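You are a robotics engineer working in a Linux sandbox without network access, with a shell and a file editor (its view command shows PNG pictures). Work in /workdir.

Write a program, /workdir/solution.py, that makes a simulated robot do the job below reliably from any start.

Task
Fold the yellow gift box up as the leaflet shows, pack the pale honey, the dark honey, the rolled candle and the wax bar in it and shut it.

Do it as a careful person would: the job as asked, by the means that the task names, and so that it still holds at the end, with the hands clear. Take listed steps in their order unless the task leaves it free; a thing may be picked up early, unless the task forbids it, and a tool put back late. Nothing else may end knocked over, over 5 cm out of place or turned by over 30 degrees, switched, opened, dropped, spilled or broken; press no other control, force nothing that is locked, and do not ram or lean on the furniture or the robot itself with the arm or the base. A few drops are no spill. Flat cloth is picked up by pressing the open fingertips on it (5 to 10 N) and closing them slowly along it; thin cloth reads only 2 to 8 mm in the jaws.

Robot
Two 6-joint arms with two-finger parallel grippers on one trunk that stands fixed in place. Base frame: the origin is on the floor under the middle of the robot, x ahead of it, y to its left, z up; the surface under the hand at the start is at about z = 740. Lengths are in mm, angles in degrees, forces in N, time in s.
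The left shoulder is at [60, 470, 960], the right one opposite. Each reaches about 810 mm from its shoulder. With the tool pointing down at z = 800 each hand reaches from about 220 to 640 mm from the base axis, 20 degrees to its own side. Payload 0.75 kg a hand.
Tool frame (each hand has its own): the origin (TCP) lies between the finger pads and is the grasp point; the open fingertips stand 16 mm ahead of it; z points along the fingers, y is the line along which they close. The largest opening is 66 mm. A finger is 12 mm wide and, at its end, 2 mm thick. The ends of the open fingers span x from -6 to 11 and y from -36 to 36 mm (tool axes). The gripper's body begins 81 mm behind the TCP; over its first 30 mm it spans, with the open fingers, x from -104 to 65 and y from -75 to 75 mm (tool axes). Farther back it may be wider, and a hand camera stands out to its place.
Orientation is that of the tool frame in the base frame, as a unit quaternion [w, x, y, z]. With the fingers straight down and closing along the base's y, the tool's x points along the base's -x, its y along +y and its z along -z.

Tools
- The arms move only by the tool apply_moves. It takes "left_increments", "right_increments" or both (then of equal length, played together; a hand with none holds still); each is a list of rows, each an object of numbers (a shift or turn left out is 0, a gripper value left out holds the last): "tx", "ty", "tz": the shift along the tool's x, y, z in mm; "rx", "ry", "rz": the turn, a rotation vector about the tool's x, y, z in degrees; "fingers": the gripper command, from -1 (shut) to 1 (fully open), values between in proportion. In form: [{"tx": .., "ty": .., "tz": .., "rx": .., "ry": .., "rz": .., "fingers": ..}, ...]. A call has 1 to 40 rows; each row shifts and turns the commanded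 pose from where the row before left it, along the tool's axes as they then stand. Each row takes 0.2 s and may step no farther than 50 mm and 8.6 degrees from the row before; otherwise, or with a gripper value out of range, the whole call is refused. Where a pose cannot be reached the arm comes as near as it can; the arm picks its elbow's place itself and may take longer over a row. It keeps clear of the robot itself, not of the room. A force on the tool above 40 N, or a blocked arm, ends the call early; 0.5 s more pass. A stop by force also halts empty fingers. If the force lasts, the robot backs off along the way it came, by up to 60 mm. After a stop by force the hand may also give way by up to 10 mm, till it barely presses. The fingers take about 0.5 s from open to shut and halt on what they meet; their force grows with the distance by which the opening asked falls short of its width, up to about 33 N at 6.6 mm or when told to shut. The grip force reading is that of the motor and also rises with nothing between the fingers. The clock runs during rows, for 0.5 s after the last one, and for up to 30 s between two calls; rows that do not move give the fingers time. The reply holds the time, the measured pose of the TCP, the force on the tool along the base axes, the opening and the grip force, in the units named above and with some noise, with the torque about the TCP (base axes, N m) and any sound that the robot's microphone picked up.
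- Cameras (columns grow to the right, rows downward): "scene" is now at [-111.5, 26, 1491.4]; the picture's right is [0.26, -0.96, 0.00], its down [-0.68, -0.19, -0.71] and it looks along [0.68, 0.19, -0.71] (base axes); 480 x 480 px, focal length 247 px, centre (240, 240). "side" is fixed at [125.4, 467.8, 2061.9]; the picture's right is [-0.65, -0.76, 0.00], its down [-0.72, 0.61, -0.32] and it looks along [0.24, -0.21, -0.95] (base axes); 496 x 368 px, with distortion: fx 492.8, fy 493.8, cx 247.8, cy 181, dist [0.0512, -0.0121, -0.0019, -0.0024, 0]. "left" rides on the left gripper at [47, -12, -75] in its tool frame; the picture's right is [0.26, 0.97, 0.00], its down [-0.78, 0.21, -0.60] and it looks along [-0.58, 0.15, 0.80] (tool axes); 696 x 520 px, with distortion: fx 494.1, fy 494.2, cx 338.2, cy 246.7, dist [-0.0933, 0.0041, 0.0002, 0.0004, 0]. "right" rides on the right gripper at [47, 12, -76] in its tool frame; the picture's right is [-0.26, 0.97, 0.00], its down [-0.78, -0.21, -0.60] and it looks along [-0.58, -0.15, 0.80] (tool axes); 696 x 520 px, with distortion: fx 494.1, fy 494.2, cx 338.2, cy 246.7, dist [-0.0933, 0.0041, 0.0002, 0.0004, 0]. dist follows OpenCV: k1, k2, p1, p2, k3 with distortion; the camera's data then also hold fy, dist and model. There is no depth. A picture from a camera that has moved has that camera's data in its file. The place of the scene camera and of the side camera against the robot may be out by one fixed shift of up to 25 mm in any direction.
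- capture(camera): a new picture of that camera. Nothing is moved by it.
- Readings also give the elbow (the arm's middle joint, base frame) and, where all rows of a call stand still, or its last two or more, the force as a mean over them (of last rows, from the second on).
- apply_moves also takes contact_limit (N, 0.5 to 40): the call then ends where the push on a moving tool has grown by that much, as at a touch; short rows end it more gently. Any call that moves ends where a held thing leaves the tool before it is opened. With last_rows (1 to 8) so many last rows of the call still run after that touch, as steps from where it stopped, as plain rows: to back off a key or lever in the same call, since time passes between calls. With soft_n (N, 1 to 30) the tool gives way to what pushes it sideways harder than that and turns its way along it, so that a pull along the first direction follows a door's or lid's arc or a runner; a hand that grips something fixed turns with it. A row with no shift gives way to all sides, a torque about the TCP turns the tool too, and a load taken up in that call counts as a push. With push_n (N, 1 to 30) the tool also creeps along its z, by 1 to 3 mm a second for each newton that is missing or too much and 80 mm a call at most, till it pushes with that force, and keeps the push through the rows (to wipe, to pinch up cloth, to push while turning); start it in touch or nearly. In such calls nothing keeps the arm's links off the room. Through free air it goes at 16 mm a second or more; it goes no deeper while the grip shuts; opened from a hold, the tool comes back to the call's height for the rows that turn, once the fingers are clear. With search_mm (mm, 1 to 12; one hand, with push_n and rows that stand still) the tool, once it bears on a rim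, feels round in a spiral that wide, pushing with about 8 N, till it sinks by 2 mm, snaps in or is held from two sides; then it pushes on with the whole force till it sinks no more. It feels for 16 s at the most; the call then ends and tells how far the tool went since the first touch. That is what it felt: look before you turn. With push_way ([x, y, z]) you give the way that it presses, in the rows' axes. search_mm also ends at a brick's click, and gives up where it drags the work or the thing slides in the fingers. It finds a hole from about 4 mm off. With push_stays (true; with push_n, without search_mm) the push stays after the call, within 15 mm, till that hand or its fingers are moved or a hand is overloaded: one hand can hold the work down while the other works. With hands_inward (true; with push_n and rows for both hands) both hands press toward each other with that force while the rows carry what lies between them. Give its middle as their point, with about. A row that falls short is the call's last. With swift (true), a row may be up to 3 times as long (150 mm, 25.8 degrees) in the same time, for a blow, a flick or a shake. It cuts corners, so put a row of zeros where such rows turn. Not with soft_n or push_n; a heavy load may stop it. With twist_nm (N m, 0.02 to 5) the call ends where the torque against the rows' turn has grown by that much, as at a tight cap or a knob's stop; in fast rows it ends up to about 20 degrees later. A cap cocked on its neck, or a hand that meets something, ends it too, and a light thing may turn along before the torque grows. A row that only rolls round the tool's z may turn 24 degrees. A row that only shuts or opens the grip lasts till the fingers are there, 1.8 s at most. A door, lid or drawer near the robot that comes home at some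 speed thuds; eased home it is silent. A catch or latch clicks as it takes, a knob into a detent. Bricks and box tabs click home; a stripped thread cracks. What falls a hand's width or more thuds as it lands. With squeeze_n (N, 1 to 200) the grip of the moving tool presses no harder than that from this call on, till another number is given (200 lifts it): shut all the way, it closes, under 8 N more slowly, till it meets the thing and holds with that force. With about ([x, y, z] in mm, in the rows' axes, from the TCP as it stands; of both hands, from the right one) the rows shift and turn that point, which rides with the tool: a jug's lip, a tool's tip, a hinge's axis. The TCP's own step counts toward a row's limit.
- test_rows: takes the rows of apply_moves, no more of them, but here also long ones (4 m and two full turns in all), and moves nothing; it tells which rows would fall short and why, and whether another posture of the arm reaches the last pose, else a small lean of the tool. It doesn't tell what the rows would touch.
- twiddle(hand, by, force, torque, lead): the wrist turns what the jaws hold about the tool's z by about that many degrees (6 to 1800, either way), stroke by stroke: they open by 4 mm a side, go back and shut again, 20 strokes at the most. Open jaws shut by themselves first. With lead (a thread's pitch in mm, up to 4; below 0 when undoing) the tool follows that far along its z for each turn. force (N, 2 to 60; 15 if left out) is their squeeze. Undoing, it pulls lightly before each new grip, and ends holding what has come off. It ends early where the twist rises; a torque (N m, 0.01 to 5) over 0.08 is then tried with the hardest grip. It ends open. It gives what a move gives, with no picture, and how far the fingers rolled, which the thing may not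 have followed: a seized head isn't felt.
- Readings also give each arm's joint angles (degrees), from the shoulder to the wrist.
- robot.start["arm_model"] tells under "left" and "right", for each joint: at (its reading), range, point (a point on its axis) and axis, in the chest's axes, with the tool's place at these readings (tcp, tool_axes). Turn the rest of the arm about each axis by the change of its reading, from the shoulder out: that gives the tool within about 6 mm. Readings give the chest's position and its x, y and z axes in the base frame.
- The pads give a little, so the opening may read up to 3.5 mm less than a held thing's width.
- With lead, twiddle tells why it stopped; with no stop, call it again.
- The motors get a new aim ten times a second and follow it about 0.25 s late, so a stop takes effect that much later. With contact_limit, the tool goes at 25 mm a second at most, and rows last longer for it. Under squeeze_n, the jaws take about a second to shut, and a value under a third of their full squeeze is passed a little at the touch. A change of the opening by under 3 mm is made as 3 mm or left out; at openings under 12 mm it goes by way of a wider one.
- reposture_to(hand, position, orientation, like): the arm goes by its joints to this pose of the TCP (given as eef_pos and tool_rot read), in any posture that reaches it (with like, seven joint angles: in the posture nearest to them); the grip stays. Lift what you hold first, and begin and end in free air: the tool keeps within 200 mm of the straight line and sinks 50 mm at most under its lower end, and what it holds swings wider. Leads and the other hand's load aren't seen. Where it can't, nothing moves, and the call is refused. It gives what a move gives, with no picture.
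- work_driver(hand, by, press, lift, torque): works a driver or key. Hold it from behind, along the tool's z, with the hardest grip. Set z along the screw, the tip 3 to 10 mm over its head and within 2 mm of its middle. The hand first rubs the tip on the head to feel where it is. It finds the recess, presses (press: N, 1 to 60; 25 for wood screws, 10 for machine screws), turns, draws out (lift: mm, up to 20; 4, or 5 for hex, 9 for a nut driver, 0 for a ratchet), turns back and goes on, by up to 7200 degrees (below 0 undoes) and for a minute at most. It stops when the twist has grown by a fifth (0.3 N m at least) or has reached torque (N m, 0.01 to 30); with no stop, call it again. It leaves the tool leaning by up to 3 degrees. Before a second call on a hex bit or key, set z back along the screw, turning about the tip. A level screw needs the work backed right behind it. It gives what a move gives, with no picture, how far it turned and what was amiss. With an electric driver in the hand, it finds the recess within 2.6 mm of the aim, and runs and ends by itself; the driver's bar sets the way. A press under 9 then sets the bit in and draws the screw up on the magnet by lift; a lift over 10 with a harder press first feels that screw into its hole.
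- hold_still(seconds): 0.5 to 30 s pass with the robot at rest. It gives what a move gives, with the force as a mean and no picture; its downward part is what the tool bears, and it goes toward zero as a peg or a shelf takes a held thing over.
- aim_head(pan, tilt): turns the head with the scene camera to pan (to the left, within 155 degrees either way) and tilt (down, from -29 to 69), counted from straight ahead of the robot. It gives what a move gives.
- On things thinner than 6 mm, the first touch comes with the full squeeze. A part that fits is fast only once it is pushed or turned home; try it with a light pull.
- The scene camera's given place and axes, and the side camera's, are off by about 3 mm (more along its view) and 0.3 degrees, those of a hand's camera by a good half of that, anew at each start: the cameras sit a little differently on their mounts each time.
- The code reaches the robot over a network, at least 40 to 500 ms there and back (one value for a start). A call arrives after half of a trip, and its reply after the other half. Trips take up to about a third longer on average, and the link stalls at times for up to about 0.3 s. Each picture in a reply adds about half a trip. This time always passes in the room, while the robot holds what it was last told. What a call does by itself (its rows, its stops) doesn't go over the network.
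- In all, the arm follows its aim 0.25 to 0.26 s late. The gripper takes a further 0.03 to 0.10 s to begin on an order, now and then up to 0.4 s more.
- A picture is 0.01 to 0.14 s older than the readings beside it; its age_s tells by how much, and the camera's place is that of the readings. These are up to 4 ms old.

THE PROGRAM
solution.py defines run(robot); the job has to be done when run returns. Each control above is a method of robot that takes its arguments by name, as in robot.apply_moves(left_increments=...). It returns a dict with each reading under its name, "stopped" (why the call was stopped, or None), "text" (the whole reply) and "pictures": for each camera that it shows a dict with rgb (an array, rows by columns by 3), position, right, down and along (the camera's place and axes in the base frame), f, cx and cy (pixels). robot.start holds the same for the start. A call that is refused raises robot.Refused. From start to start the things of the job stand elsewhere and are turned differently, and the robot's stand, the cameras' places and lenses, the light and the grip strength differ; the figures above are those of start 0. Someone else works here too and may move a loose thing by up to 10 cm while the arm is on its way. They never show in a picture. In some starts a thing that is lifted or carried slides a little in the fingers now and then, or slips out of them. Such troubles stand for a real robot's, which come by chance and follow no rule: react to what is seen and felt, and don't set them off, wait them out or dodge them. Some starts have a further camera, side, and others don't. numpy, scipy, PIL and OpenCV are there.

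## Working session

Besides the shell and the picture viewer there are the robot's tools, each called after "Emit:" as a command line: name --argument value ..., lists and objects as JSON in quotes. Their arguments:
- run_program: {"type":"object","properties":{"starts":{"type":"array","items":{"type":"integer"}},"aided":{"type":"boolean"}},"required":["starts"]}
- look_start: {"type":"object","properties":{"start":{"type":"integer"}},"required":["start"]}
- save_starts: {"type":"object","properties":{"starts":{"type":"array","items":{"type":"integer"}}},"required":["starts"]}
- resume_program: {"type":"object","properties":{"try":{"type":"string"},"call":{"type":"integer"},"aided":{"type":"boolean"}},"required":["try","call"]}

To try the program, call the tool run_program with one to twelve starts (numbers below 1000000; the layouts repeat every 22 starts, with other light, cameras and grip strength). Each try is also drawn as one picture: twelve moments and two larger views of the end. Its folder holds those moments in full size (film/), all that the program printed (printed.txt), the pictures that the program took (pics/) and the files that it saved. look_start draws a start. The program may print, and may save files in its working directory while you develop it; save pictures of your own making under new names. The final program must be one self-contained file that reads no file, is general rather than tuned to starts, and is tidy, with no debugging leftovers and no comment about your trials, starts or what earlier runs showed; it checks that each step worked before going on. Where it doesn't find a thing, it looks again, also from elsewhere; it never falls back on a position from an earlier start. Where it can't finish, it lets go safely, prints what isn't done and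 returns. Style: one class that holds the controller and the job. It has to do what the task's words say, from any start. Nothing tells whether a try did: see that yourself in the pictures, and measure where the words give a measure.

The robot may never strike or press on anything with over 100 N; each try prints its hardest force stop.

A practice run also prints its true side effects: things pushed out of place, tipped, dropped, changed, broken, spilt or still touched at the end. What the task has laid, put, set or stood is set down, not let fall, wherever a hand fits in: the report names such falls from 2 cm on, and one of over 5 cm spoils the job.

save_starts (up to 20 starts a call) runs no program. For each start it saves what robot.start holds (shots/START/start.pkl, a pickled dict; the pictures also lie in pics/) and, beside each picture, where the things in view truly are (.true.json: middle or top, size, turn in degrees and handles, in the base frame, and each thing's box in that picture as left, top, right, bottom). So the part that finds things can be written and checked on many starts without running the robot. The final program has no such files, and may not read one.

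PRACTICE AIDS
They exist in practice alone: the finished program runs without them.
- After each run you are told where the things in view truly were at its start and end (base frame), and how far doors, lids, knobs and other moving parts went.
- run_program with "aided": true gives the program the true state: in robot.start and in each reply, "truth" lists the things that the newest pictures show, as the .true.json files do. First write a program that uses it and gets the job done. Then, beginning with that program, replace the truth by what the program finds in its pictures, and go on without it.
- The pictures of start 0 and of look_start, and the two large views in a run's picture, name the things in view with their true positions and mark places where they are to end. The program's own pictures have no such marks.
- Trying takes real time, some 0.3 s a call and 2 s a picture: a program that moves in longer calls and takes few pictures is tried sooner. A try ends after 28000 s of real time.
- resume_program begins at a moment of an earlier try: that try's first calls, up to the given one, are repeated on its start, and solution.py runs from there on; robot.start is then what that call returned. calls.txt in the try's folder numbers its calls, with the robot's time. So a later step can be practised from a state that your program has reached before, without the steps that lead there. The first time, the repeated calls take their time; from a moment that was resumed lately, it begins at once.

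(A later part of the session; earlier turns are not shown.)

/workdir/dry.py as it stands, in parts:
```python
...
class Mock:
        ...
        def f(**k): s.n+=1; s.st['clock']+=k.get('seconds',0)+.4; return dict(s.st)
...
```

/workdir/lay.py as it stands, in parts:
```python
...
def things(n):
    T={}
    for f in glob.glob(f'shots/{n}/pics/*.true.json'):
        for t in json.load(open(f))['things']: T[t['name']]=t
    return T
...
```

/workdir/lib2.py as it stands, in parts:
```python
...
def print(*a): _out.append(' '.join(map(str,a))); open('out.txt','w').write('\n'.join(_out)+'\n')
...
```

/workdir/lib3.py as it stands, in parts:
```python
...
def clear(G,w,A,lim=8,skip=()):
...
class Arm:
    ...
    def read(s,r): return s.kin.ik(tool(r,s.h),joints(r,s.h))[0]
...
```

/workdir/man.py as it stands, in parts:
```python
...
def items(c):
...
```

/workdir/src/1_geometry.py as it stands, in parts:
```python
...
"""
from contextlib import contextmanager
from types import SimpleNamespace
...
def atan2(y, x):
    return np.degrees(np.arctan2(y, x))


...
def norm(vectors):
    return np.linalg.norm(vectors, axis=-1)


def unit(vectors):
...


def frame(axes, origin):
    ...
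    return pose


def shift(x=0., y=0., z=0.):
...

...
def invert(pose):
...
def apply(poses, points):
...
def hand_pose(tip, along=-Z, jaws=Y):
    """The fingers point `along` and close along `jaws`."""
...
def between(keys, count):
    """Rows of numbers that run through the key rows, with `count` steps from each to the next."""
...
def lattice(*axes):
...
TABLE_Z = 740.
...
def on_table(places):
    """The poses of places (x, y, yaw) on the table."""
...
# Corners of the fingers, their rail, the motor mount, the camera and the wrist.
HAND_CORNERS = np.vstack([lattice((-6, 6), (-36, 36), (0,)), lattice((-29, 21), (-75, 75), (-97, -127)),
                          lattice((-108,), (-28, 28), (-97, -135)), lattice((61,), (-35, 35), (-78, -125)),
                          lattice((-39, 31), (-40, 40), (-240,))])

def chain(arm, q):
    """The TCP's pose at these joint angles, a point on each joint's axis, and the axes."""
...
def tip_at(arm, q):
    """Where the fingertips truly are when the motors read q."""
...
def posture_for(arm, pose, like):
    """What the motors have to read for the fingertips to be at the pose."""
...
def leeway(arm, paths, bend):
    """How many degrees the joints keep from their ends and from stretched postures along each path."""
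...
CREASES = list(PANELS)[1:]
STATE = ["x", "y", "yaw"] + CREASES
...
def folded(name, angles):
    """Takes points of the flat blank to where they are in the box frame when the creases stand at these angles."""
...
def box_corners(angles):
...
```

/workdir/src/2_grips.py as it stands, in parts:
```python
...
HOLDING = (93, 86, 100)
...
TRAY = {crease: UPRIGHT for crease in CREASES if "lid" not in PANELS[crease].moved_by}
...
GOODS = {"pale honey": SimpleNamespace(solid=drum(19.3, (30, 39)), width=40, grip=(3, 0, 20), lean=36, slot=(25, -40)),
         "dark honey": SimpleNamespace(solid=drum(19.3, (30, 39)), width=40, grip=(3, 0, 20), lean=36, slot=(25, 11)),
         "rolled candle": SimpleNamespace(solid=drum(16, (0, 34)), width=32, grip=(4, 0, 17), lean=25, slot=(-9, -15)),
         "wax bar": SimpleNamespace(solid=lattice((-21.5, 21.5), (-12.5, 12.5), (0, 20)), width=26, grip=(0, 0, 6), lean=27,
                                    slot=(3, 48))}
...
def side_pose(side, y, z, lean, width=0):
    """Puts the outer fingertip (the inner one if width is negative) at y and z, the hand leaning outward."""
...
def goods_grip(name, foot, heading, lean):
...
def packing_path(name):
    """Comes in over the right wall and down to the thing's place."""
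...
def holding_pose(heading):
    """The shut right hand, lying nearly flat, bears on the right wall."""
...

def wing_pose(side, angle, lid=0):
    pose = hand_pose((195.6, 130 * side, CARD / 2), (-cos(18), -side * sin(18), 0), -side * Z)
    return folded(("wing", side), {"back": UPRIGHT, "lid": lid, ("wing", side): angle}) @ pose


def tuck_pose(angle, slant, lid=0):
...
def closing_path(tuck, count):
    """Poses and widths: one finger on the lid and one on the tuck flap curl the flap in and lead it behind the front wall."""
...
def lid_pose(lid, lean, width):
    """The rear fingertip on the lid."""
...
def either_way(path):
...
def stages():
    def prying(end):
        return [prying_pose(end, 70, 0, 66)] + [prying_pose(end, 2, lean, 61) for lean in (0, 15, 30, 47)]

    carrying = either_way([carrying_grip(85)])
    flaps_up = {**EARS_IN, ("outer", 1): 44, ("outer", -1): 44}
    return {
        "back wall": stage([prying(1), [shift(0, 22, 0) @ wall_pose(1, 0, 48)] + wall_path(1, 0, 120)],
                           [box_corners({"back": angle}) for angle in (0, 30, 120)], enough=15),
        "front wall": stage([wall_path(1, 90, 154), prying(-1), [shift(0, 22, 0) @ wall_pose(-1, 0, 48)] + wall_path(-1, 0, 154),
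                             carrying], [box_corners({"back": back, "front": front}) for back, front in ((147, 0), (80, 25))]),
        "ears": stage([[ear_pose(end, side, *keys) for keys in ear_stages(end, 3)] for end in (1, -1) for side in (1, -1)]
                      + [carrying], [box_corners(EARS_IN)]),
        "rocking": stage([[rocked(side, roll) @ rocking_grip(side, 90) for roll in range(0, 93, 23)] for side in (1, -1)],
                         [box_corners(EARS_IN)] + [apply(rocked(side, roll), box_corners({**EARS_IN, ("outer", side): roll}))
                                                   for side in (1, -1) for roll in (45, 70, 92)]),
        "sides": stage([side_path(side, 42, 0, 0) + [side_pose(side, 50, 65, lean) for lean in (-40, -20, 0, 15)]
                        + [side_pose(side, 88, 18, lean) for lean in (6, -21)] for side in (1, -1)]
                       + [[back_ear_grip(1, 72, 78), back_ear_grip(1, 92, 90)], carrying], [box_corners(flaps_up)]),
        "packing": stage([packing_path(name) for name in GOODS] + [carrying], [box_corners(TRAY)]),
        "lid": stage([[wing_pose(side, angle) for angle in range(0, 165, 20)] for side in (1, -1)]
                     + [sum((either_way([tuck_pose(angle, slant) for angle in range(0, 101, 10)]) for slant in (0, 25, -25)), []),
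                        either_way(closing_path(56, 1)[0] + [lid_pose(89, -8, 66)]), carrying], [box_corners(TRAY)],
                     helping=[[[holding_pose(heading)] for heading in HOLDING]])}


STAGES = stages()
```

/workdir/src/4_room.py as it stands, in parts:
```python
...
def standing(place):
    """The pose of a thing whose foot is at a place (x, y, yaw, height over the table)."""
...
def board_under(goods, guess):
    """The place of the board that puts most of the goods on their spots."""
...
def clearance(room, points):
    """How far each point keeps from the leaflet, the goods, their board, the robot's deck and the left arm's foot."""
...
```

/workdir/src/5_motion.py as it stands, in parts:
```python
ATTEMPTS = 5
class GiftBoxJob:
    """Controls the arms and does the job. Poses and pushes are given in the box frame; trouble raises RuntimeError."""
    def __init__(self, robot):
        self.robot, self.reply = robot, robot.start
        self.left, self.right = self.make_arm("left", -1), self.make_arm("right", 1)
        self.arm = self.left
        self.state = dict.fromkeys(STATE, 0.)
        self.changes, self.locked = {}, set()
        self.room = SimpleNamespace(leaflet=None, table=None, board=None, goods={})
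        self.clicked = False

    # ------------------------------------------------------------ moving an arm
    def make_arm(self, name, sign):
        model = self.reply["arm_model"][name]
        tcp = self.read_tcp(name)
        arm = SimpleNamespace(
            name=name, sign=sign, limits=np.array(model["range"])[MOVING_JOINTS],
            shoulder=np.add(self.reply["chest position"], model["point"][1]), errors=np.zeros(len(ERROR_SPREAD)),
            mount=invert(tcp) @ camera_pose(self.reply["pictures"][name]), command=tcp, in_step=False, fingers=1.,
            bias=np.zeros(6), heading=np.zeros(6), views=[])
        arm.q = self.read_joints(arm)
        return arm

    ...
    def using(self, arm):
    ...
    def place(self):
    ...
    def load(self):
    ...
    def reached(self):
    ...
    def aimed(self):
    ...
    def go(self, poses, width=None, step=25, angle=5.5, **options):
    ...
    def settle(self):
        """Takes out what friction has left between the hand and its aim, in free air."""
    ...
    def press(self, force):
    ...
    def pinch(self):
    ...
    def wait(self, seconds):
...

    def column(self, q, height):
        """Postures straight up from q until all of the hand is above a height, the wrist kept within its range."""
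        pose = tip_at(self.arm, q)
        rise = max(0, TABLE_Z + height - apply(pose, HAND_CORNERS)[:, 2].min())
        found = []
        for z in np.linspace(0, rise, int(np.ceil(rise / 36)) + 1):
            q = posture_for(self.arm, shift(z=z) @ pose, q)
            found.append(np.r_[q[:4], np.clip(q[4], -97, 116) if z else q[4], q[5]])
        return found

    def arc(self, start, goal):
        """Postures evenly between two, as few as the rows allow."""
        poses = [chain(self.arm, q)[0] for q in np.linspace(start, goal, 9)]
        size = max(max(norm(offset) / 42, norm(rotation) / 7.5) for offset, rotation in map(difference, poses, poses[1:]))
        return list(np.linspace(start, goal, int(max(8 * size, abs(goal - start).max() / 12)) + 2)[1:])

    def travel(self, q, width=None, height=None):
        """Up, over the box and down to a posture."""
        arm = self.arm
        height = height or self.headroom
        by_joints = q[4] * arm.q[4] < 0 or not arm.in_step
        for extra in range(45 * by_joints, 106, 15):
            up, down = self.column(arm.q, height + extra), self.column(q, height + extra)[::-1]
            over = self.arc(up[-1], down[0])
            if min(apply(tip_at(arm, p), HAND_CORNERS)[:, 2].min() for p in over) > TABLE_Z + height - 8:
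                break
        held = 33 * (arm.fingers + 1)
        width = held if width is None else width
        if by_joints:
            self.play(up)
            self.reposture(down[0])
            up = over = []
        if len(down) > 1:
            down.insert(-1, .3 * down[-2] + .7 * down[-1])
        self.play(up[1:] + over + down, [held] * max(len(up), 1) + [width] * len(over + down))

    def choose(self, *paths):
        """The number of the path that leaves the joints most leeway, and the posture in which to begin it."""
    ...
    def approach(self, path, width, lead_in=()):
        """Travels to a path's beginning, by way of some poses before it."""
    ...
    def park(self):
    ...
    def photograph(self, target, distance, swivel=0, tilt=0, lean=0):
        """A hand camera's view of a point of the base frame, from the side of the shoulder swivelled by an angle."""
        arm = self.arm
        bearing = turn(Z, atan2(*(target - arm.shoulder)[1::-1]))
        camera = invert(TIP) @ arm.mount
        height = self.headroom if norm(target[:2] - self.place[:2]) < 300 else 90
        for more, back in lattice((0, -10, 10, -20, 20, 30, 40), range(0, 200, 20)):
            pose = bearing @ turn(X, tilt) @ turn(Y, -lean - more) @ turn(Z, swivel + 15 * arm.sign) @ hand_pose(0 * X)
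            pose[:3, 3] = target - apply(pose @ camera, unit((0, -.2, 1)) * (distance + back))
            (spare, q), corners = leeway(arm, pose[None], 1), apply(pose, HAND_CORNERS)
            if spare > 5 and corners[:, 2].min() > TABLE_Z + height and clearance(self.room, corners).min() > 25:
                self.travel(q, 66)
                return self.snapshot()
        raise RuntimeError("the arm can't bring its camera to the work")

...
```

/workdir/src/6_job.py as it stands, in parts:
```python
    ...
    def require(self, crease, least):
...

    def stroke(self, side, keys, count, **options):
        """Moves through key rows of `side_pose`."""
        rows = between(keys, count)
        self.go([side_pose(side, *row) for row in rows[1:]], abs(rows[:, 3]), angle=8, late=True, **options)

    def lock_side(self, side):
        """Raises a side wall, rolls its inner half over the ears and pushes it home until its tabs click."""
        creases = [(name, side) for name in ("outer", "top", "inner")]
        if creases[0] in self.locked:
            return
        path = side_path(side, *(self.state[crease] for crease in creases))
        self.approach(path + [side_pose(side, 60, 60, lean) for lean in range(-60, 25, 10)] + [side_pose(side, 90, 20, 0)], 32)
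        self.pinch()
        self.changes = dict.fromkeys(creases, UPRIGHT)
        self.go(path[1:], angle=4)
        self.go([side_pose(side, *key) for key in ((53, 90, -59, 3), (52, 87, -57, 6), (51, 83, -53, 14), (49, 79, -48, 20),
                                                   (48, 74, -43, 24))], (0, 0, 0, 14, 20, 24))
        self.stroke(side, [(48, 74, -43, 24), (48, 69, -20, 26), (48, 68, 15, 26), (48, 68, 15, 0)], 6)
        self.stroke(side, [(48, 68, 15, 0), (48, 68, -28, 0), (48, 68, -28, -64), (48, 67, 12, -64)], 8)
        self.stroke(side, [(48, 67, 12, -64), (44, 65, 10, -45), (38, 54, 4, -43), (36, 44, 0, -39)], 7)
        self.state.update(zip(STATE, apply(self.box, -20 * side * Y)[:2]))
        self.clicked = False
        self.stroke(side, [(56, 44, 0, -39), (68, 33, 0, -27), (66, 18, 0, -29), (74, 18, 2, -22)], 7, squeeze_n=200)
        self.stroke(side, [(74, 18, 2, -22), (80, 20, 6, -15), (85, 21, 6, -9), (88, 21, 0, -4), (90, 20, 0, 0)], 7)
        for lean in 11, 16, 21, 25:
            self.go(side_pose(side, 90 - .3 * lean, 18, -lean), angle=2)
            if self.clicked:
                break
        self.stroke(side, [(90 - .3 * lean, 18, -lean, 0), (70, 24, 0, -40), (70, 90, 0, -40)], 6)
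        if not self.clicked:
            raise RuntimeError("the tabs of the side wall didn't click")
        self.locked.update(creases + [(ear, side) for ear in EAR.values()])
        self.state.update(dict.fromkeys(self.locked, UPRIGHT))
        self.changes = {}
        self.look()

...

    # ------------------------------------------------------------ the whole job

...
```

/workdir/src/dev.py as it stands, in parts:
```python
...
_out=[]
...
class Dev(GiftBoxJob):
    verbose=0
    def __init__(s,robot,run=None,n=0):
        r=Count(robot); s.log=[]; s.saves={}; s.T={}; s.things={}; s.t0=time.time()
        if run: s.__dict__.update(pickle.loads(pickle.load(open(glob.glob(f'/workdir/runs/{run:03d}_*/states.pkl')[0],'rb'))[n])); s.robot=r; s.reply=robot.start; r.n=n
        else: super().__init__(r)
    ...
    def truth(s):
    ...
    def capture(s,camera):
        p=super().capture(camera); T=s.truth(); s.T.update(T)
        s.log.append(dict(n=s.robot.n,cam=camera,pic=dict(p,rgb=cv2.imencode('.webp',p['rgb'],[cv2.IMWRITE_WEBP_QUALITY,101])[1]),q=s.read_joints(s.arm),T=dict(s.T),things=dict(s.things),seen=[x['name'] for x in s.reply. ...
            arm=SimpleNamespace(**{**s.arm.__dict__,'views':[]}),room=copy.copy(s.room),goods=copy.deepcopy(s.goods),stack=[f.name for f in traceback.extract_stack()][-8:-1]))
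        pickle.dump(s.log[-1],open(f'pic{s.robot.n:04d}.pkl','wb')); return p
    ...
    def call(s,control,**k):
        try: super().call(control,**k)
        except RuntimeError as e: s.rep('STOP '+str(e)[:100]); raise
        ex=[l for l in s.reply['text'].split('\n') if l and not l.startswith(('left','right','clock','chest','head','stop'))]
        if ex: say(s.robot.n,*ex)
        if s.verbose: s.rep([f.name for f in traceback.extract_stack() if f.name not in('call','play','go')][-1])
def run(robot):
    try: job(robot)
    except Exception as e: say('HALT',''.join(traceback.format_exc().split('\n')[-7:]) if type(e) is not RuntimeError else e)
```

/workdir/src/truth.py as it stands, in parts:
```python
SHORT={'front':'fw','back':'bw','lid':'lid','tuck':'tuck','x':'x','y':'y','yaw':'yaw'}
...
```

```bash
cd /workdir && python3 - <<'E'
s=open('src/6_job.py').read()
a=s.index('    def stroke('); b=s.index('    def lock_side')
s=s[:a]+'''    def stroke(self, side, *keys):
        """Moves through key rows of `side_pose`, and comes to rest at each."""
        for rows in np.linspace(keys[:-1], keys[1:], 7, axis=1):
            self.go([side_pose(side, *row) for row in rows[1:]], abs(rows[:, 3]), angle=6, late=True)

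'''+s[b:]
a=s.index('        self.stroke(side, [(48, 74'); b=s.index('        for lean in 11, 16')
s=s[:a]+'''        self.stroke(side, (48, 74, -43, 24), (48, 69, -20, 26), (48, 68, 15, 26), (48, 68, 15, 0), (48, 68, -28, 0),
                    (48, 68, -28, -64), (48, 67, 12, -64), (44, 65, 10, -45), (38, 54, 4, -43), (36, 44, 0, -39))
        self.state.update(zip(STATE, apply(self.box, -20 * side * Y)[:2]))
        self.clicked = False
        self.stroke(side, (56, 44, 0, -39), (68, 33, 0, -27), (66, 18, 0, -29), (74, 18, 2, -22), (80, 20, 6, -15),
                    (85, 21, 6, -9), (88, 21, 0, -4), (90, 20, 0, 0))
'''+s[b:]
s=s.replace("self.stroke(side, [(90 - .3 * lean, 18, -lean, 0), (70, 24, 0, -40), (70, 90, 0, -40)], 6)","self.stroke(side, (90 - .3 * lean, 18, -lean, 0), (70, 24, 0, -40), (70, 90, 0, -40))")
a=s.index('    # ------------------------------------------------------------ the whole job')
s=s[:a]+'''    # ------------------------------------------------------------ packing

    def grip_merits(self, arm, name, poses):
        """How much leeway and room (up to 25) an arm has when it takes a thing in each of these poses of the base frame."""
        others = {other: place for other, place in self.room.goods.items() if other != name}
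        room = SimpleNamespace(leaflet=self.room.leaflet, board=None, goods=others)
        spare = leeway(arm, np.stack([poses, shift(z=80) @ poses], -3), 1)[0]
        return np.minimum(np.minimum(spare, 2 * clearance(room, apply(poses, HAND_CORNERS)).min(-1)), 25) + .02 * spare

    def grips_on(self, arm, name):
        """The left hand has to hold a thing as it goes into the box; the right hand is free."""
        leans = [GOODS[name].lean] if arm is self.left else range(10, 41, 10)
        step = 10 if name != "wax bar" else 180 if arm is self.left else 90
        return np.array([goods_grip(name, 0 * X, heading, lean) for heading, lean in lattice(range(0, 360, step), leans)])

    def best_grip(self, arm, name):
        grips = self.grips_on(arm, name)
        merits = self.grip_merits(arm, name, standing(self.room.goods[name]) @ grips)
        return merits.max(), grips[merits.argmax()]

    def take(self, name):
        """Looks where a thing is now, lifts it, and gives the hand's pose on it."""
        self.look_at_goods(list(self.room.goods), [name], self.room.goods[name])
        merit, grip = self.best_grip(self.arm, name)
        if merit < 2:
            raise RuntimeError(f"the {self.arm.name} hand can't get at the {name}")
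        pose = invert(self.box) @ standing(self.room.goods[name]) @ grip
        self.approach([pose], 66)
        self.grip(0, squeeze=15)
        if self.width < GOODS[name].width - 7:
            raise RuntimeError(f"the fingers missed the {name}")
        self.arm.took_at = self.box @ pose
        self.go(shift(z=45) @ pose)
        return grip

    def set_down(self, pose):
        self.go(shift(z=6) @ pose)
        self.settle()
        self.go(pose, step=3)
        if self.width < 15:
            raise RuntimeError("a thing has slipped out of the fingers")
        self.grip(self.width + 8)
        self.arm.took_at = None
        self.go(shift(z=75) @ pose)

    def put(self, pose):
        """Stands what the hand holds outside the box; the pose is the hand's, in the base frame."""
        self.travel(self.choose([shift(z=45) @ invert(self.box) @ pose])[1], height=65)
        self.set_down(invert(self.box) @ pose)

    def bring_nearer(self, name):
        """The right hand stands a thing on a free spot of the table, turned so that the left hand can take it."""
        self.park()
        with self.using(self.right):
            grip = self.take(name)
            spots = lattice(range(280, 560, 20), range(-140, 240, 20), [TABLE_Z])
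            table = self.room.table
            spots = spots[(clearance(self.room, spots) > 42) & (norm(spots[:, :2] - self.place[:2]) > 230)
                          & ((spots[:, :2] @ table[:, :2].T + table[:, 2]).max(1) < -40)]
            if not len(spots):
                raise RuntimeError("there is no free spot between the hands")
            poses = on_table([(x, y, yaw) for x, y, _ in spots for yaw in range(0, 360, 20)])
            merits = np.minimum(self.grip_merits(self.right, name, poses @ grip),
                                self.grip_merits(self.left, name, poses[:, None] @ self.grips_on(self.left, name)).max(1))
            best = poses[merits.argmax()]
            self.put(best @ grip)
            self.room.goods[name] = np.r_[best[:2, 3], atan2(best[1, 0], best[0, 0]), 0]
            self.park()

    def pack(self, name):
        if name not in self.room.goods:
            return
        if self.best_grip(self.left, name)[0] < 8:
            self.bring_nearer(name)
        self.take(name)
        path = packing_path(name)
        self.travel(self.choose(path)[1], height=65)
        self.go(path[1:-1])
        self.set_down(path[-1])
        del self.room.goods[name]
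        self.look()

    # ------------------------------------------------------------ the lid

    def hold_box(self):
        """The right hand bears on the right wall, so that the box doesn't tip while the lid's flaps are folded."""
        if self.holding is not None:
            return
        with self.using(self.right):
            pose = holding_pose(HOLDING[self.choose(*([holding_pose(heading)] for heading in HOLDING))[0]])
            self.holding = self.box @ holding_path(pose)
            self.approach([shift(z=8) @ pose], 0, holding_path(pose))
            self.go(pose, step=2)
            for force in range(16, 41, 6):
                self.press(force)
                if self.load > 14:
                    break
        self.look()

    def free_box(self):
        if self.holding is None:
            return
        with self.using(self.right):
            path, self.holding = invert(self.box) @ self.holding, None
            self.go([self.reached(), shift(z=10) @ self.reached(), *shift(z=5) @ path[::-1]])
            self.park()

    def fold_wing(self, side):
        wing = "wing", side
        if self.state[wing] > 86:
            return
        self.hold_box()
        path = [wing_pose(side, angle, self.state["lid"]) for angle in np.linspace(self.state[wing], 164, 33)]
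        self.approach(path, 30)
        self.pinch()
        self.changes = {wing: 95}
        self.go(path[1:])
        self.wait(3)
        self.go([wing_pose(side, angle, self.state["lid"]) for angle in np.linspace(164, 94, 12)])
        self.grip(20)
        self.require(wing, 86)

    def fold_tuck(self):
        if self.state["tuck"] > 45:
            return
        self.hold_box()
        lid, angles = self.state["lid"], np.linspace(self.state["tuck"], 100, 21)
        paths = sum((either_way([tuck_pose(angle, slant, lid) for angle in angles]) for slant in (0, 25, -25)), [])
        path = np.array(paths[self.choose(*paths)[0]])
        self.approach(path, 30)
        self.pinch()
        self.changes = {"tuck": 56}
        self.go(path)
        self.wait(3)
        self.go(path[angles > 56][::-1])
        self.grip(20)
        self.go(self.aimed() @ shift(z=-40))
        self.require("tuck", 45)

    def shut_lid(self):
        """Curls the tuck flap in, leads it behind the front wall and pushes the lid down."""
        self.free_box()
        self.look()
        if self.state["lid"] > 75 and self.state["tuck"] > 80:
            return
        poses, widths = closing_path(self.state["tuck"], 7)
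        lean = atan2(poses[-1][0, 2], -poses[-1][2, 2])
        for lid, lean, width in between([(66, lean, widths[-1]), (70, lean - 8, 66), (82, -2, 66), (89, -8, 66)], 7)[1:]:
            poses.append(lid_pose(lid, lean, width))
            widths.append(width)
        path = either_way(poses)[self.choose(*either_way(poses))[0]]
        self.approach(path, widths[0])
        self.changes = {"lid": 86, "tuck": 92}
        for first in range(0, len(path) - 1, 7):
            self.go(path[first + 1:first + 8], widths[first:first + 8], late=True)
        self.state.update(zip(STATE, apply(self.box, 12 * X)[:2]))
        self.require("lid", 75)
        if self.state["tuck"] < 80:
            raise RuntimeError("the tuck flap is outside the front wall")

    def press_lid(self):
        self.approach([hand_pose((-45, 0, 90))], 0)
        self.changes = {"lid": 90}
        self.go(hand_pose((-45, 0, 65)), step=3)
        self.go(hand_pose((-45, 0, 90)))
        self.require("lid", 87)

    # ------------------------------------------------------------ the whole job

    def let_go(self):
        """Puts back what a hand carries, frees both hands from the box and lifts them clear."""
        for arm in self.left, self.right:
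            with self.using(arm):
                if arm.took_at is not None and self.width > 15:
                    self.put(arm.took_at)
                elif arm is self.right and self.holding is not None:
                    self.free_box()
                elif self.reached()[2, 3] < self.headroom:
                    self.grip(max(30, self.width))
                    self.go(shift(z=10) @ self.reached() @ shift(z=-30))
                arm.took_at = None
                self.park()

    def insist(self, step, *arguments):
        """Does a step; after trouble it lets go, looks at the box again and tries anew."""
        for attempt in range(ATTEMPTS):
            try:
                if attempt and step != self.survey:
                    self.let_go()
                    self.look()
                return step(*arguments)
            except RuntimeError:
                if attempt == ATTEMPTS - 1:
                    raise

    def plan(self):
        return {
            "finding the things": [(self.survey,)],
            "the front and back walls": [(self.steer,), (self.raise_wall, 1), (self.raise_wall, -1)],
            "the ears": [(self.carry, "ears")] + [(self.fold_ear, end, side) for end in (-1, 1) for side in (-1, 1)],
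            "the outer side walls": [(self.carry, "rocking"), (self.rock, -1), (self.rock, 1)],
            "the inner side walls": [(self.carry, "sides"), (self.seat_back,), (self.lock_side, 1), (self.lock_side, -1),
                                     (self.square_side, -1), (self.square_side, 1)],
            "packing": [(self.look,), (self.carry, "packing")] + [(self.pack, name) for name in GOODS],
            "the lid's flaps": [(self.carry, "lid"), (self.fold_wing, -1), (self.fold_wing, 1), (self.fold_tuck,)],
            "shutting the lid": [(self.shut_lid,), (self.press_lid,)]}

    def run(self):
        plan = self.plan()
        try:
            for part in list(plan):
                for step in plan[part]:
                    self.insist(*step)
                del plan[part]
        except RuntimeError as trouble:
            print(f"Stopped, because {trouble}. Not done: {', '.join(plan)}.")
            with suppress(RuntimeError):
                self.let_go()


def run(robot):
    GiftBoxJob(robot).run()
'''
open('src/6_job.py','w').write(s)

s=open('src/5_motion.py').read()
s=s.replace("views=[])","views=[], took_at=None)").replace("        self.clicked = False\n","        self.clicked, self.holding = False, None\n",1)
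s=s.replace('''        height = height or self.headroom
''','''        line = np.linspace(tip_at(arm, arm.q)[:2, 3], tip_at(arm, q)[:2, 3], 9)
        height = height or (self.headroom if norm(line - self.place[:2]).min() < 260 else 90)
''')
s=s.replace("< 300 else 90","< 200 else 90")
open('src/5_motion.py','w').write(s)
s=open('src/2_grips.py').read()
s=s.replace('''def wing_pose(''','''def holding_path(pose):
    back = unit(pose[:3, 2] * (-1, -1, 0))
    return np.array([shift(*280 * back + 130 * Z) @ pose, shift(z=50) @ pose @ shift(z=-100), shift(z=5) @ pose @ shift(z=-70)])


def wing_pose(''')
s=s.replace("+ [carrying], [box_corners(TRAY)]),","+ [carrying],\n                         [box_corners(TRAY), lattice((-100, -50, 0, 50), (-130, -160), [20])]),")
open('src/2_grips.py','w').write(s)
s=open('src/1_geometry.py').read()
s=s.replace("import contextmanager","import contextmanager, suppress")
s=s.replace('''lattice((-6, 6), (-36, 36), (0,)), lattice((-29, 21), (-75, 75), (-97, -127)),
                          lattice((-108,), (-28, 28), (-97, -135)), lattice((61,), (-35, 35), (-78, -125)),
                          lattice''','''lattice((-6, 6), (-36, 36), (0,)), lattice((-9, 9), (-44, 44), (-28,)),
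                          lattice((-29, 21), (-75, 75), (-97, -127)), lattice((-108,), (-28, 28), (-97, -135)),
                          lattice((61,), (-35, 0, 35), (-78, -125)), lattice''')
open('src/1_geometry.py','w').write(s)

s=open('src/dev.py').read()
s=s.replace("def __init__(s,robot,run=None,n=0):","def __init__(s,robot,run=None,n=0):\n        s.done=0; s.tr=[]")
s=s.replace("glob.glob(f'/workdir/runs/{run:03d}_*/states.pkl')[0]","glob.glob(f'/workdir/*/{run}/states.pkl')[0]").replace("spread=dict(s.spread)","changes=dict(s.changes),locked=set(s.locked)").replace("room=copy.copy(s.room),goods=copy.deepcopy(s.goods)","room=copy.deepcopy(s.room)")
s=s.replace("        if s.verbose: s.rep([f.name for f in traceback.extract_stack() if f.name not in('call','play','go')][-1])\n",'''        s.rep([f.name for f in traceback.extract_stack() if f.name not in('call','play','go')][-1])
    def look(s):
        ch=list(s.changes); n=len(s.log)
        try: super().look()
        finally:
            T=s.T; d=[s.state[k]-T.get(k,0) for k in STATE[:3]]
            say('LOOK',len(s.log)-n,s.place,'d',np.array(d),*[f'{SHORT[k]}={s.state[k]:.0f}/{T.get(k,0):.0f}' for k in CREASES if k in ch or T and abs(s.state[k]-T.get(k,0))>6])
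    def look_at_goods(s,*a):
        try: super().look_at_goods(*a)
        finally: say('GOODS',s.arm.name,*[f"{k[:4]} {v} d{v[:2]-s.things[k]['centre'][:2] if k in s.things else ''}" for k,v in s.room.goods.items() if k in a[1]])
    def better_place(s,name,grips):
        p=super().better_place(name,grips); say('PLACE',name,s.place,'->',p,s.merits(STAGES[name],np.array([s.place,p]))); return p
    def work(s,first=None,last=99):
        steps=sum(s.plan().values(),[])
        for i in range(s.done if first is None else first,min(last+1,len(steps))):
            f,*a=steps[i]; s.done=i; s.save(f'step{i} {f.__name__}{a}')
            def g(*a):
                try: return f(*a)
                except RuntimeError as e: say('FAIL',f.__name__,a,str(e)[:90]); s.save(); raise
            if i==0: s.survey=g
            try: s.insist(g,*a)
            finally: s.__dict__.pop('survey',0)
        s.done=i+1; s.save('END')
''')
open('src/dev.py','w').write(s)
E
cat > dryjob.txt <<'E'
class Dry(Dev):
    def survey(s):
        r=pickle.load(open('/workdir/data/rooms.pkl','rb'))[s.robot.r.lay]; s.truth(); s.low=(99,); s.pl=[]
        s.state.update(zip(STATE,r['box'])); s.room.leaflet=r['leaflet']; s.room.table=r['table']
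        s.room.goods={k:np.r_[s.things[k]['centre'][:2],s.things[k]['yaw'],8] for k in GOODS if k in s.things}; s.room.board=board_under(s.room.goods,np.r_[np.mean(list(s.room.goods.values()),0)[:2],0]) if not r['board'] else np.r_[r['board']['centre'][:2],r['board']['yaw']]
        for a in s.right,s.left:
            with s.using(a): s.park()
        with s.using(s.right): s.look_at_goods(0,list(GOODS),s.room.board); s.park()
    def snapshot(s): pass
    def save(s,tag=''): pass
    def look(s): s.photograph(apply(s.box,(0,0,20)),390); s.state=s.expected; s.changes={}
    def look_at_goods(s,n,w,near): [s.photograph(np.r_[near[:2],770],250+35*len(w),a) for a in(45,-45)]
    def rep(s,tag=''): s.clicked=True
    @property
    def width(s): return 38 if s.arm.fingers<-.9 and {'take','set_down'}&{f.name for f in traceback.extract_stack()} else super().width
    def better_place(s,name,grips):
        p=super().better_place(name,grips); s.pl.append(('%.0f,%.0f,%.0f'%tuple(p) if (p!=s.place).any() else '')+' m%.0f'%s.merits(STAGES[name],p[None])[0]); return p
    def bring_nearer(s,n): super().bring_nearer(n); s.pl.append('R'+n[0])
    def play(s,ps,*a,**k):
        r=SimpleNamespace(leaflet=s.room.leaflet,board=None,goods={})
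        s.low=min(s.low,(round(min([99]+[clearance(r,apply(tip_at(s.arm,q),HAND_CORNERS)).min() for q in ps])),s.done)); super().play(ps,*a,**k)
def say(*a): _out.append(' '.join(map(str,a)))
def job(robot):
    j=Dry(robot)
    try: j.work()
    finally: say('DRY','|'.join(j.pl),j.low,*[l for l in _out if l.startswith('FAIL')][:2],'\n')
E
./mk < dryjob.txt; time python3 dry.py "range(3)"
```

```text
REACH 0 312 left 9 [ 60.7  48.4  19.1  -1.1 102.7  30.7] 2 ['look_at_goods', 'photograph', 'travel', 'play', 'play']
0 ok 403 939 DRY 355,290,4 m30| m30|395,290,-16 m30|420,325,-22 m29| m29|440,325,-12 m30| m30|430,335,-20 m27| m27|420,270,10 m30| m30|Rp|Rr|Rw|390,275,-40 m17| m17 (16, 7) 
 HALT     self.approach([shift(z=8) @ pose], 0, holding_path(pose))    ~~~~~~~~~~~~~^^^^^^^^^^^^^^^^^^^^^^^^^^^^^^^^^^^^^^^^^^^^  File "/workdir/solution.py", line 1110, in approach    if lead_in:       ^^^^^^^ValueError: The truth value of an array with more than one element is ambiguous. Use a.any() or a.all(); REACH 1 29 left 33 [-16.3  32.2  63.5  42.8 116.4 180.3] 5 ['raise_wall', 'approach', 'travel', 'play', 'play']
REACH 1 312 left 10 [ 55.7  51.4  16.   -1.2 101.9  35.4] 2 ['look_at_goods', 'photograph', 'travel', 'play', 'play']
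REACH 1 313 left 2 [ 55.3  51.4  16.   -0.8 101.9  34.8] 2 ['look_at_goods', 'photograph', 'travel', 'play', 'play']
REACH 1 314 left 2 [ 44.9  50.9  14.3   0.9 104.2 -64.8] 3 ['take', 'approach', 'travel', 'play', 'play']
1 ok 403 946 DRY 430,295,22 m30| m30|455,305,2 m30|430,350,-18 m29| m29|440,350,-12 m30| m30|430,335,-20 m28| m28|425,270,10 m30| m30|Rp|Rr|Rw|390,275,-40 m17| m17 (27, 7) 
 HALT     self.approach([shift(z=8) @ pose], 0, holding_path(pose))    ~~~~~~~~~~~~~^^^^^^^^^^^^^^^^^^^^^^^^^^^^^^^^^^^^^^^^^^^^  File "/workdir/solution.py", line 1110, in approach    if lead_in:       ^^^^^^^ValueError: The truth value of an array with more than one element is ambiguous. Use a.any() or a.all(); 2 ok 377 888 DRY 330,385,4 m30| m30|395,375,-16 m30| m26|425,375,-8 m30| m30|445,390,-12 m27| m27|445,335,20 m30| m30|Rr|Rw|390,275,-40 m17| m17 (1, 7) 
 HALT     self.approach([shift(z=8) @ pose], 0, holding_path(pose))    ~~~~~~~~~~~~~^^^^^^^^^^^^^^^^^^^^^^^^^^^^^^^^^^^^^^^^^^^^  File "/workdir/solution.py", line 1110, in approach    if lead_in:       ^^^^^^^ValueError: The truth value of an array with more than one element is ambiguous. Use a.any() or a.all(); 
real	0m46.241s
user	0m41.386s
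sys	0m4.713s
```

```bash
cd /workdir && python3 - <<'E'
s=open('src/5_motion.py').read()
s=s.replace("if lead_in:","if len(lead_in):")
a=s.index('    def column('); b=s.index('    def arc(')
s=s[:a]+'''    def column(self, q, height):
        """Postures up from q until all of the hand is above a height, as straight as the arm's reach and joints allow."""
        arm, found = self.arm, [q]
        pose = tip_at(arm, q)
        rise = max(0, TABLE_Z + height - apply(pose, HAND_CORNERS)[:, 2].min())
        for z in np.linspace(0, rise, int(np.ceil(rise / 36)) + 1)[1:]:
            wrist = chain(arm, found[0])[1][4] + z * Z - arm.shoulder
            q = posture_for(arm, shift(*z * Z - unit(wrist) * max(0, norm(wrist) - 599)) @ pose, q)
            found.append(np.clip(q, arm.limits[:, 0] + 6, arm.limits[:, 1] - 6))
        return found

'''+s[b:]
open('src/5_motion.py','w').write(s)
s=open('dryjob.txt').read()
s=s.replace("s.low=min(s.low,(round(min([99]+[clearance(r,apply(tip_at(s.arm,q),HAND_CORNERS)).min() for q in ps])),s.done));","P=np.vstack([apply(tip_at(s.arm,q),HAND_CORNERS) for q in ps]); P=P[(P[:,0]>200)|(P[:,2]<950)]; c=clearance(r,P); s.low=min(s.low,(round(c.min()),s.done,P[c.argmin()].astype(int).tolist()));")
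s=s.replace("s.pl.append(('%.0f,%.0f,%.0f'%tuple(p) if (p!=s.place).any() else '')+' m%.0f'%s.merits(STAGES[name],p[None])[0])","s.pl.append('%.0f,%.0f,%.0f'%tuple(p) if (p!=s.place).any() else 'm%.0f|'%s.merits(STAGES[name],p[None])[0])").replace("'|'.join","' '.join")
open('dryjob.txt','w').write(s)
E
./mk < dryjob.txt; (python3 dry.py "range(0,20,2)" > /tmp/d0 &  python3 dry.py "range(1,20,2)" >/tmp/d1; wait); cat /tmp/d0 /tmp/d1 | cut -c1-330
```

```text
0 ok 464 1092 DRY 355,290,4 m30| 395,290,-16 420,325,-22 m29| 440,325,-12 m30| 430,335,-20 m27| 420,270,10 m30| Rp Rr Rw 390,275,-40 m17| (-9, 28, [175, -1, 823]) 
; 2 ok 438 1041 DRY 330,385,4 m30| 395,375,-16 m26| 425,375,-8 m30| 445,390,-12 m27| 445,335,20 m30| Rr Rw 390,275,-40 m17| (-9, 28, [175, -1, 823]) 
; 4 ok 440 1049 DRY m30| 430,295,-4 420,325,-22 m29| 440,325,-12 m30| 430,335,-20 m27| 425,270,10 m30| Rr Rw 390,275,-40 m17| (-9, 28, [175, -1, 823]) 
; 6 ok 408 970 DRY m29| 390,350,-18 360,450,-4 m30| 395,450,0 m30| 450,415,-8 m28| 455,390,28 m30| 390,275,-40 m17| (-12, 7, [172, 363, 819]) 
; 8 ok 456 1083 DRY m24| 385,210,-20 420,325,-22 m29| 440,325,-12 m30| 430,335,-20 m27| 420,270,10 m30| Rp Rr Rw 390,275,-40 m17| (-9, 28, [175, -1, 823]) 
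; 10 ok 464 1099 DRY 400,265,14 m30| 435,275,-4 420,325,-22 m29| 440,325,-12 m30| 430,335,-20 m27| 425,270,10 m30| Rp Rd Rr 390,275,-40 m17| (-9, 28, [175, -1, 823]) 
; 12 ok 464 1099 DRY 325,285,-4 m30| 385,285,-20 420,325,-22 m29| 440,325,-12 m30| 430,335,-20 m28| 425,270,10 m30| Rd Rr Rw 390,275,-40 m17| (-9, 28, [175, -1, 823]) 
; 14 ok 418 997 DRY 310,405,16 m30| 425,430,-6 360,450,-4 m30| 395,450,0 m30| 455,445,-4 m27| 465,405,30 m30| 395,285,-34 m14| (-12, 7, [172, 363, 819]) 
; 16 ok 465 1106 DRY 370,250,34 m30| 465,275,4 420,325,-22 m29| 440,325,-12 m30| 430,335,-20 m27| 420,270,10 m30| Rp Rd Rw 390,275,-40 m17| (-9, 28, [175, -1, 823]) 
; 18 ok 459 1087 DRY m30| 460,245,2 420,325,-22 m28| 440,325,-12 m30| 430,335,-20 m28| 420,270,10 m30| Rd Rr Rw 390,275,-40 m17| (-9, 28, [175, -1, 823]) 
; 1 ok 464 1099 DRY 430,295,22 m30| 455,305,2 430,350,-18 m29| 440,350,-12 m30| 430,335,-20 m28| 425,270,10 m30| Rp Rr Rw 390,275,-40 m17| (-9, 28, [175, -1, 823]) 
; 3 ok 418 985 DRY 300,380,-4 m30| 385,375,-20 360,450,-4 m30| 395,450,0 m30| 455,470,0 m27| 445,415,32 m30| 390,275,-40 m17| (-12, 7, [172, 363, 819]) 
; 5 ok 448 1060 DRY 300,285,12 m30| 395,285,-16 420,325,-22 m29| 440,325,-12 m30| 430,335,-20 m27| 420,270,10 m30| Rr Rw 390,275,-40 m17| (-9, 28, [175, -1, 823]) 
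; 7 ok 450 1061 DRY 365,280,6 m30| 420,280,-8 420,325,-22 m29| 440,325,-12 m30| 430,335,-20 m28| 420,270,10 m30| Rr Rw 390,275,-40 m17| (-9, 28, [175, -1, 823]) 
; 9 ok 483 1144 DRY 415,195,42 m30| 480,230,6 420,325,-22 m29| 440,325,-12 m30| 430,335,-20 m28| 430,270,10 m30| Rp Rd Rr Rw 390,275,-40 m17| (-9, 28, [175, -1, 823]) 
; 11 ok 480 1143 DRY 305,145,-6 m30| 385,145,-20 420,325,-22 m29| 440,325,-12 m30| 430,335,-20 m28| 420,270,10 m30| Rp Rd Rr Rw 390,275,-40 m17| (-9, 28, [175, -1, 823]) 
; 13 ok 408 974 DRY 330,400,6 m30| 395,375,-16 m26| 425,375,-8 m30| 445,390,-12 m27| 445,335,20 m30| 390,275,-40 m17| (-9, 28, [175, -1, 823]) 
; 15 ok 451 1057 DRY 285,170,-14 m15| 395,410,-16 360,450,-4 m30| 395,450,0 m30| 455,445,-4 m27| 415,390,28 m30| Rr Rw 390,275,-40 m17| (-12, 7, [172, 363, 819]) 
; 17 ok 456 1081 DRY m24| 425,300,-6 420,325,-22 m29| 440,325,-12 m30| 430,335,-20 m28| 425,270,10 m30| Rd Rr Rw 390,275,-40 m17| (-9, 28, [175, -1, 823]) 
; 19 ok 451 1062 DRY 300,215,-6 m30| 420,385,-8 360,450,-4 m30| 395,450,0 m30| 455,470,0 m27| 445,415,32 m30| Rr Rw 390,275,-40 m17| (-12, 7, [172, 363, 819]) 
; 
```

```bash
cd /workdir && ./mk <<'E'
ATTEMPTS=3
def job(robot): Dev(robot).work()
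E
cat > sm <<'E'
#!/bin/bash
# summary of runs: ./sm NNN [pattern]
for d in /workdir/runs/$1_*; do echo "== $(basename $d): $(grep '^#' $d/out.txt | tail -1)"; grep -E "${2:-FAIL|HALT}" $d/out.txt | sed 's/  */ /g' | cut -c1-${3:-150}; done
E
chmod +x sm
```

```text
(no output)
```

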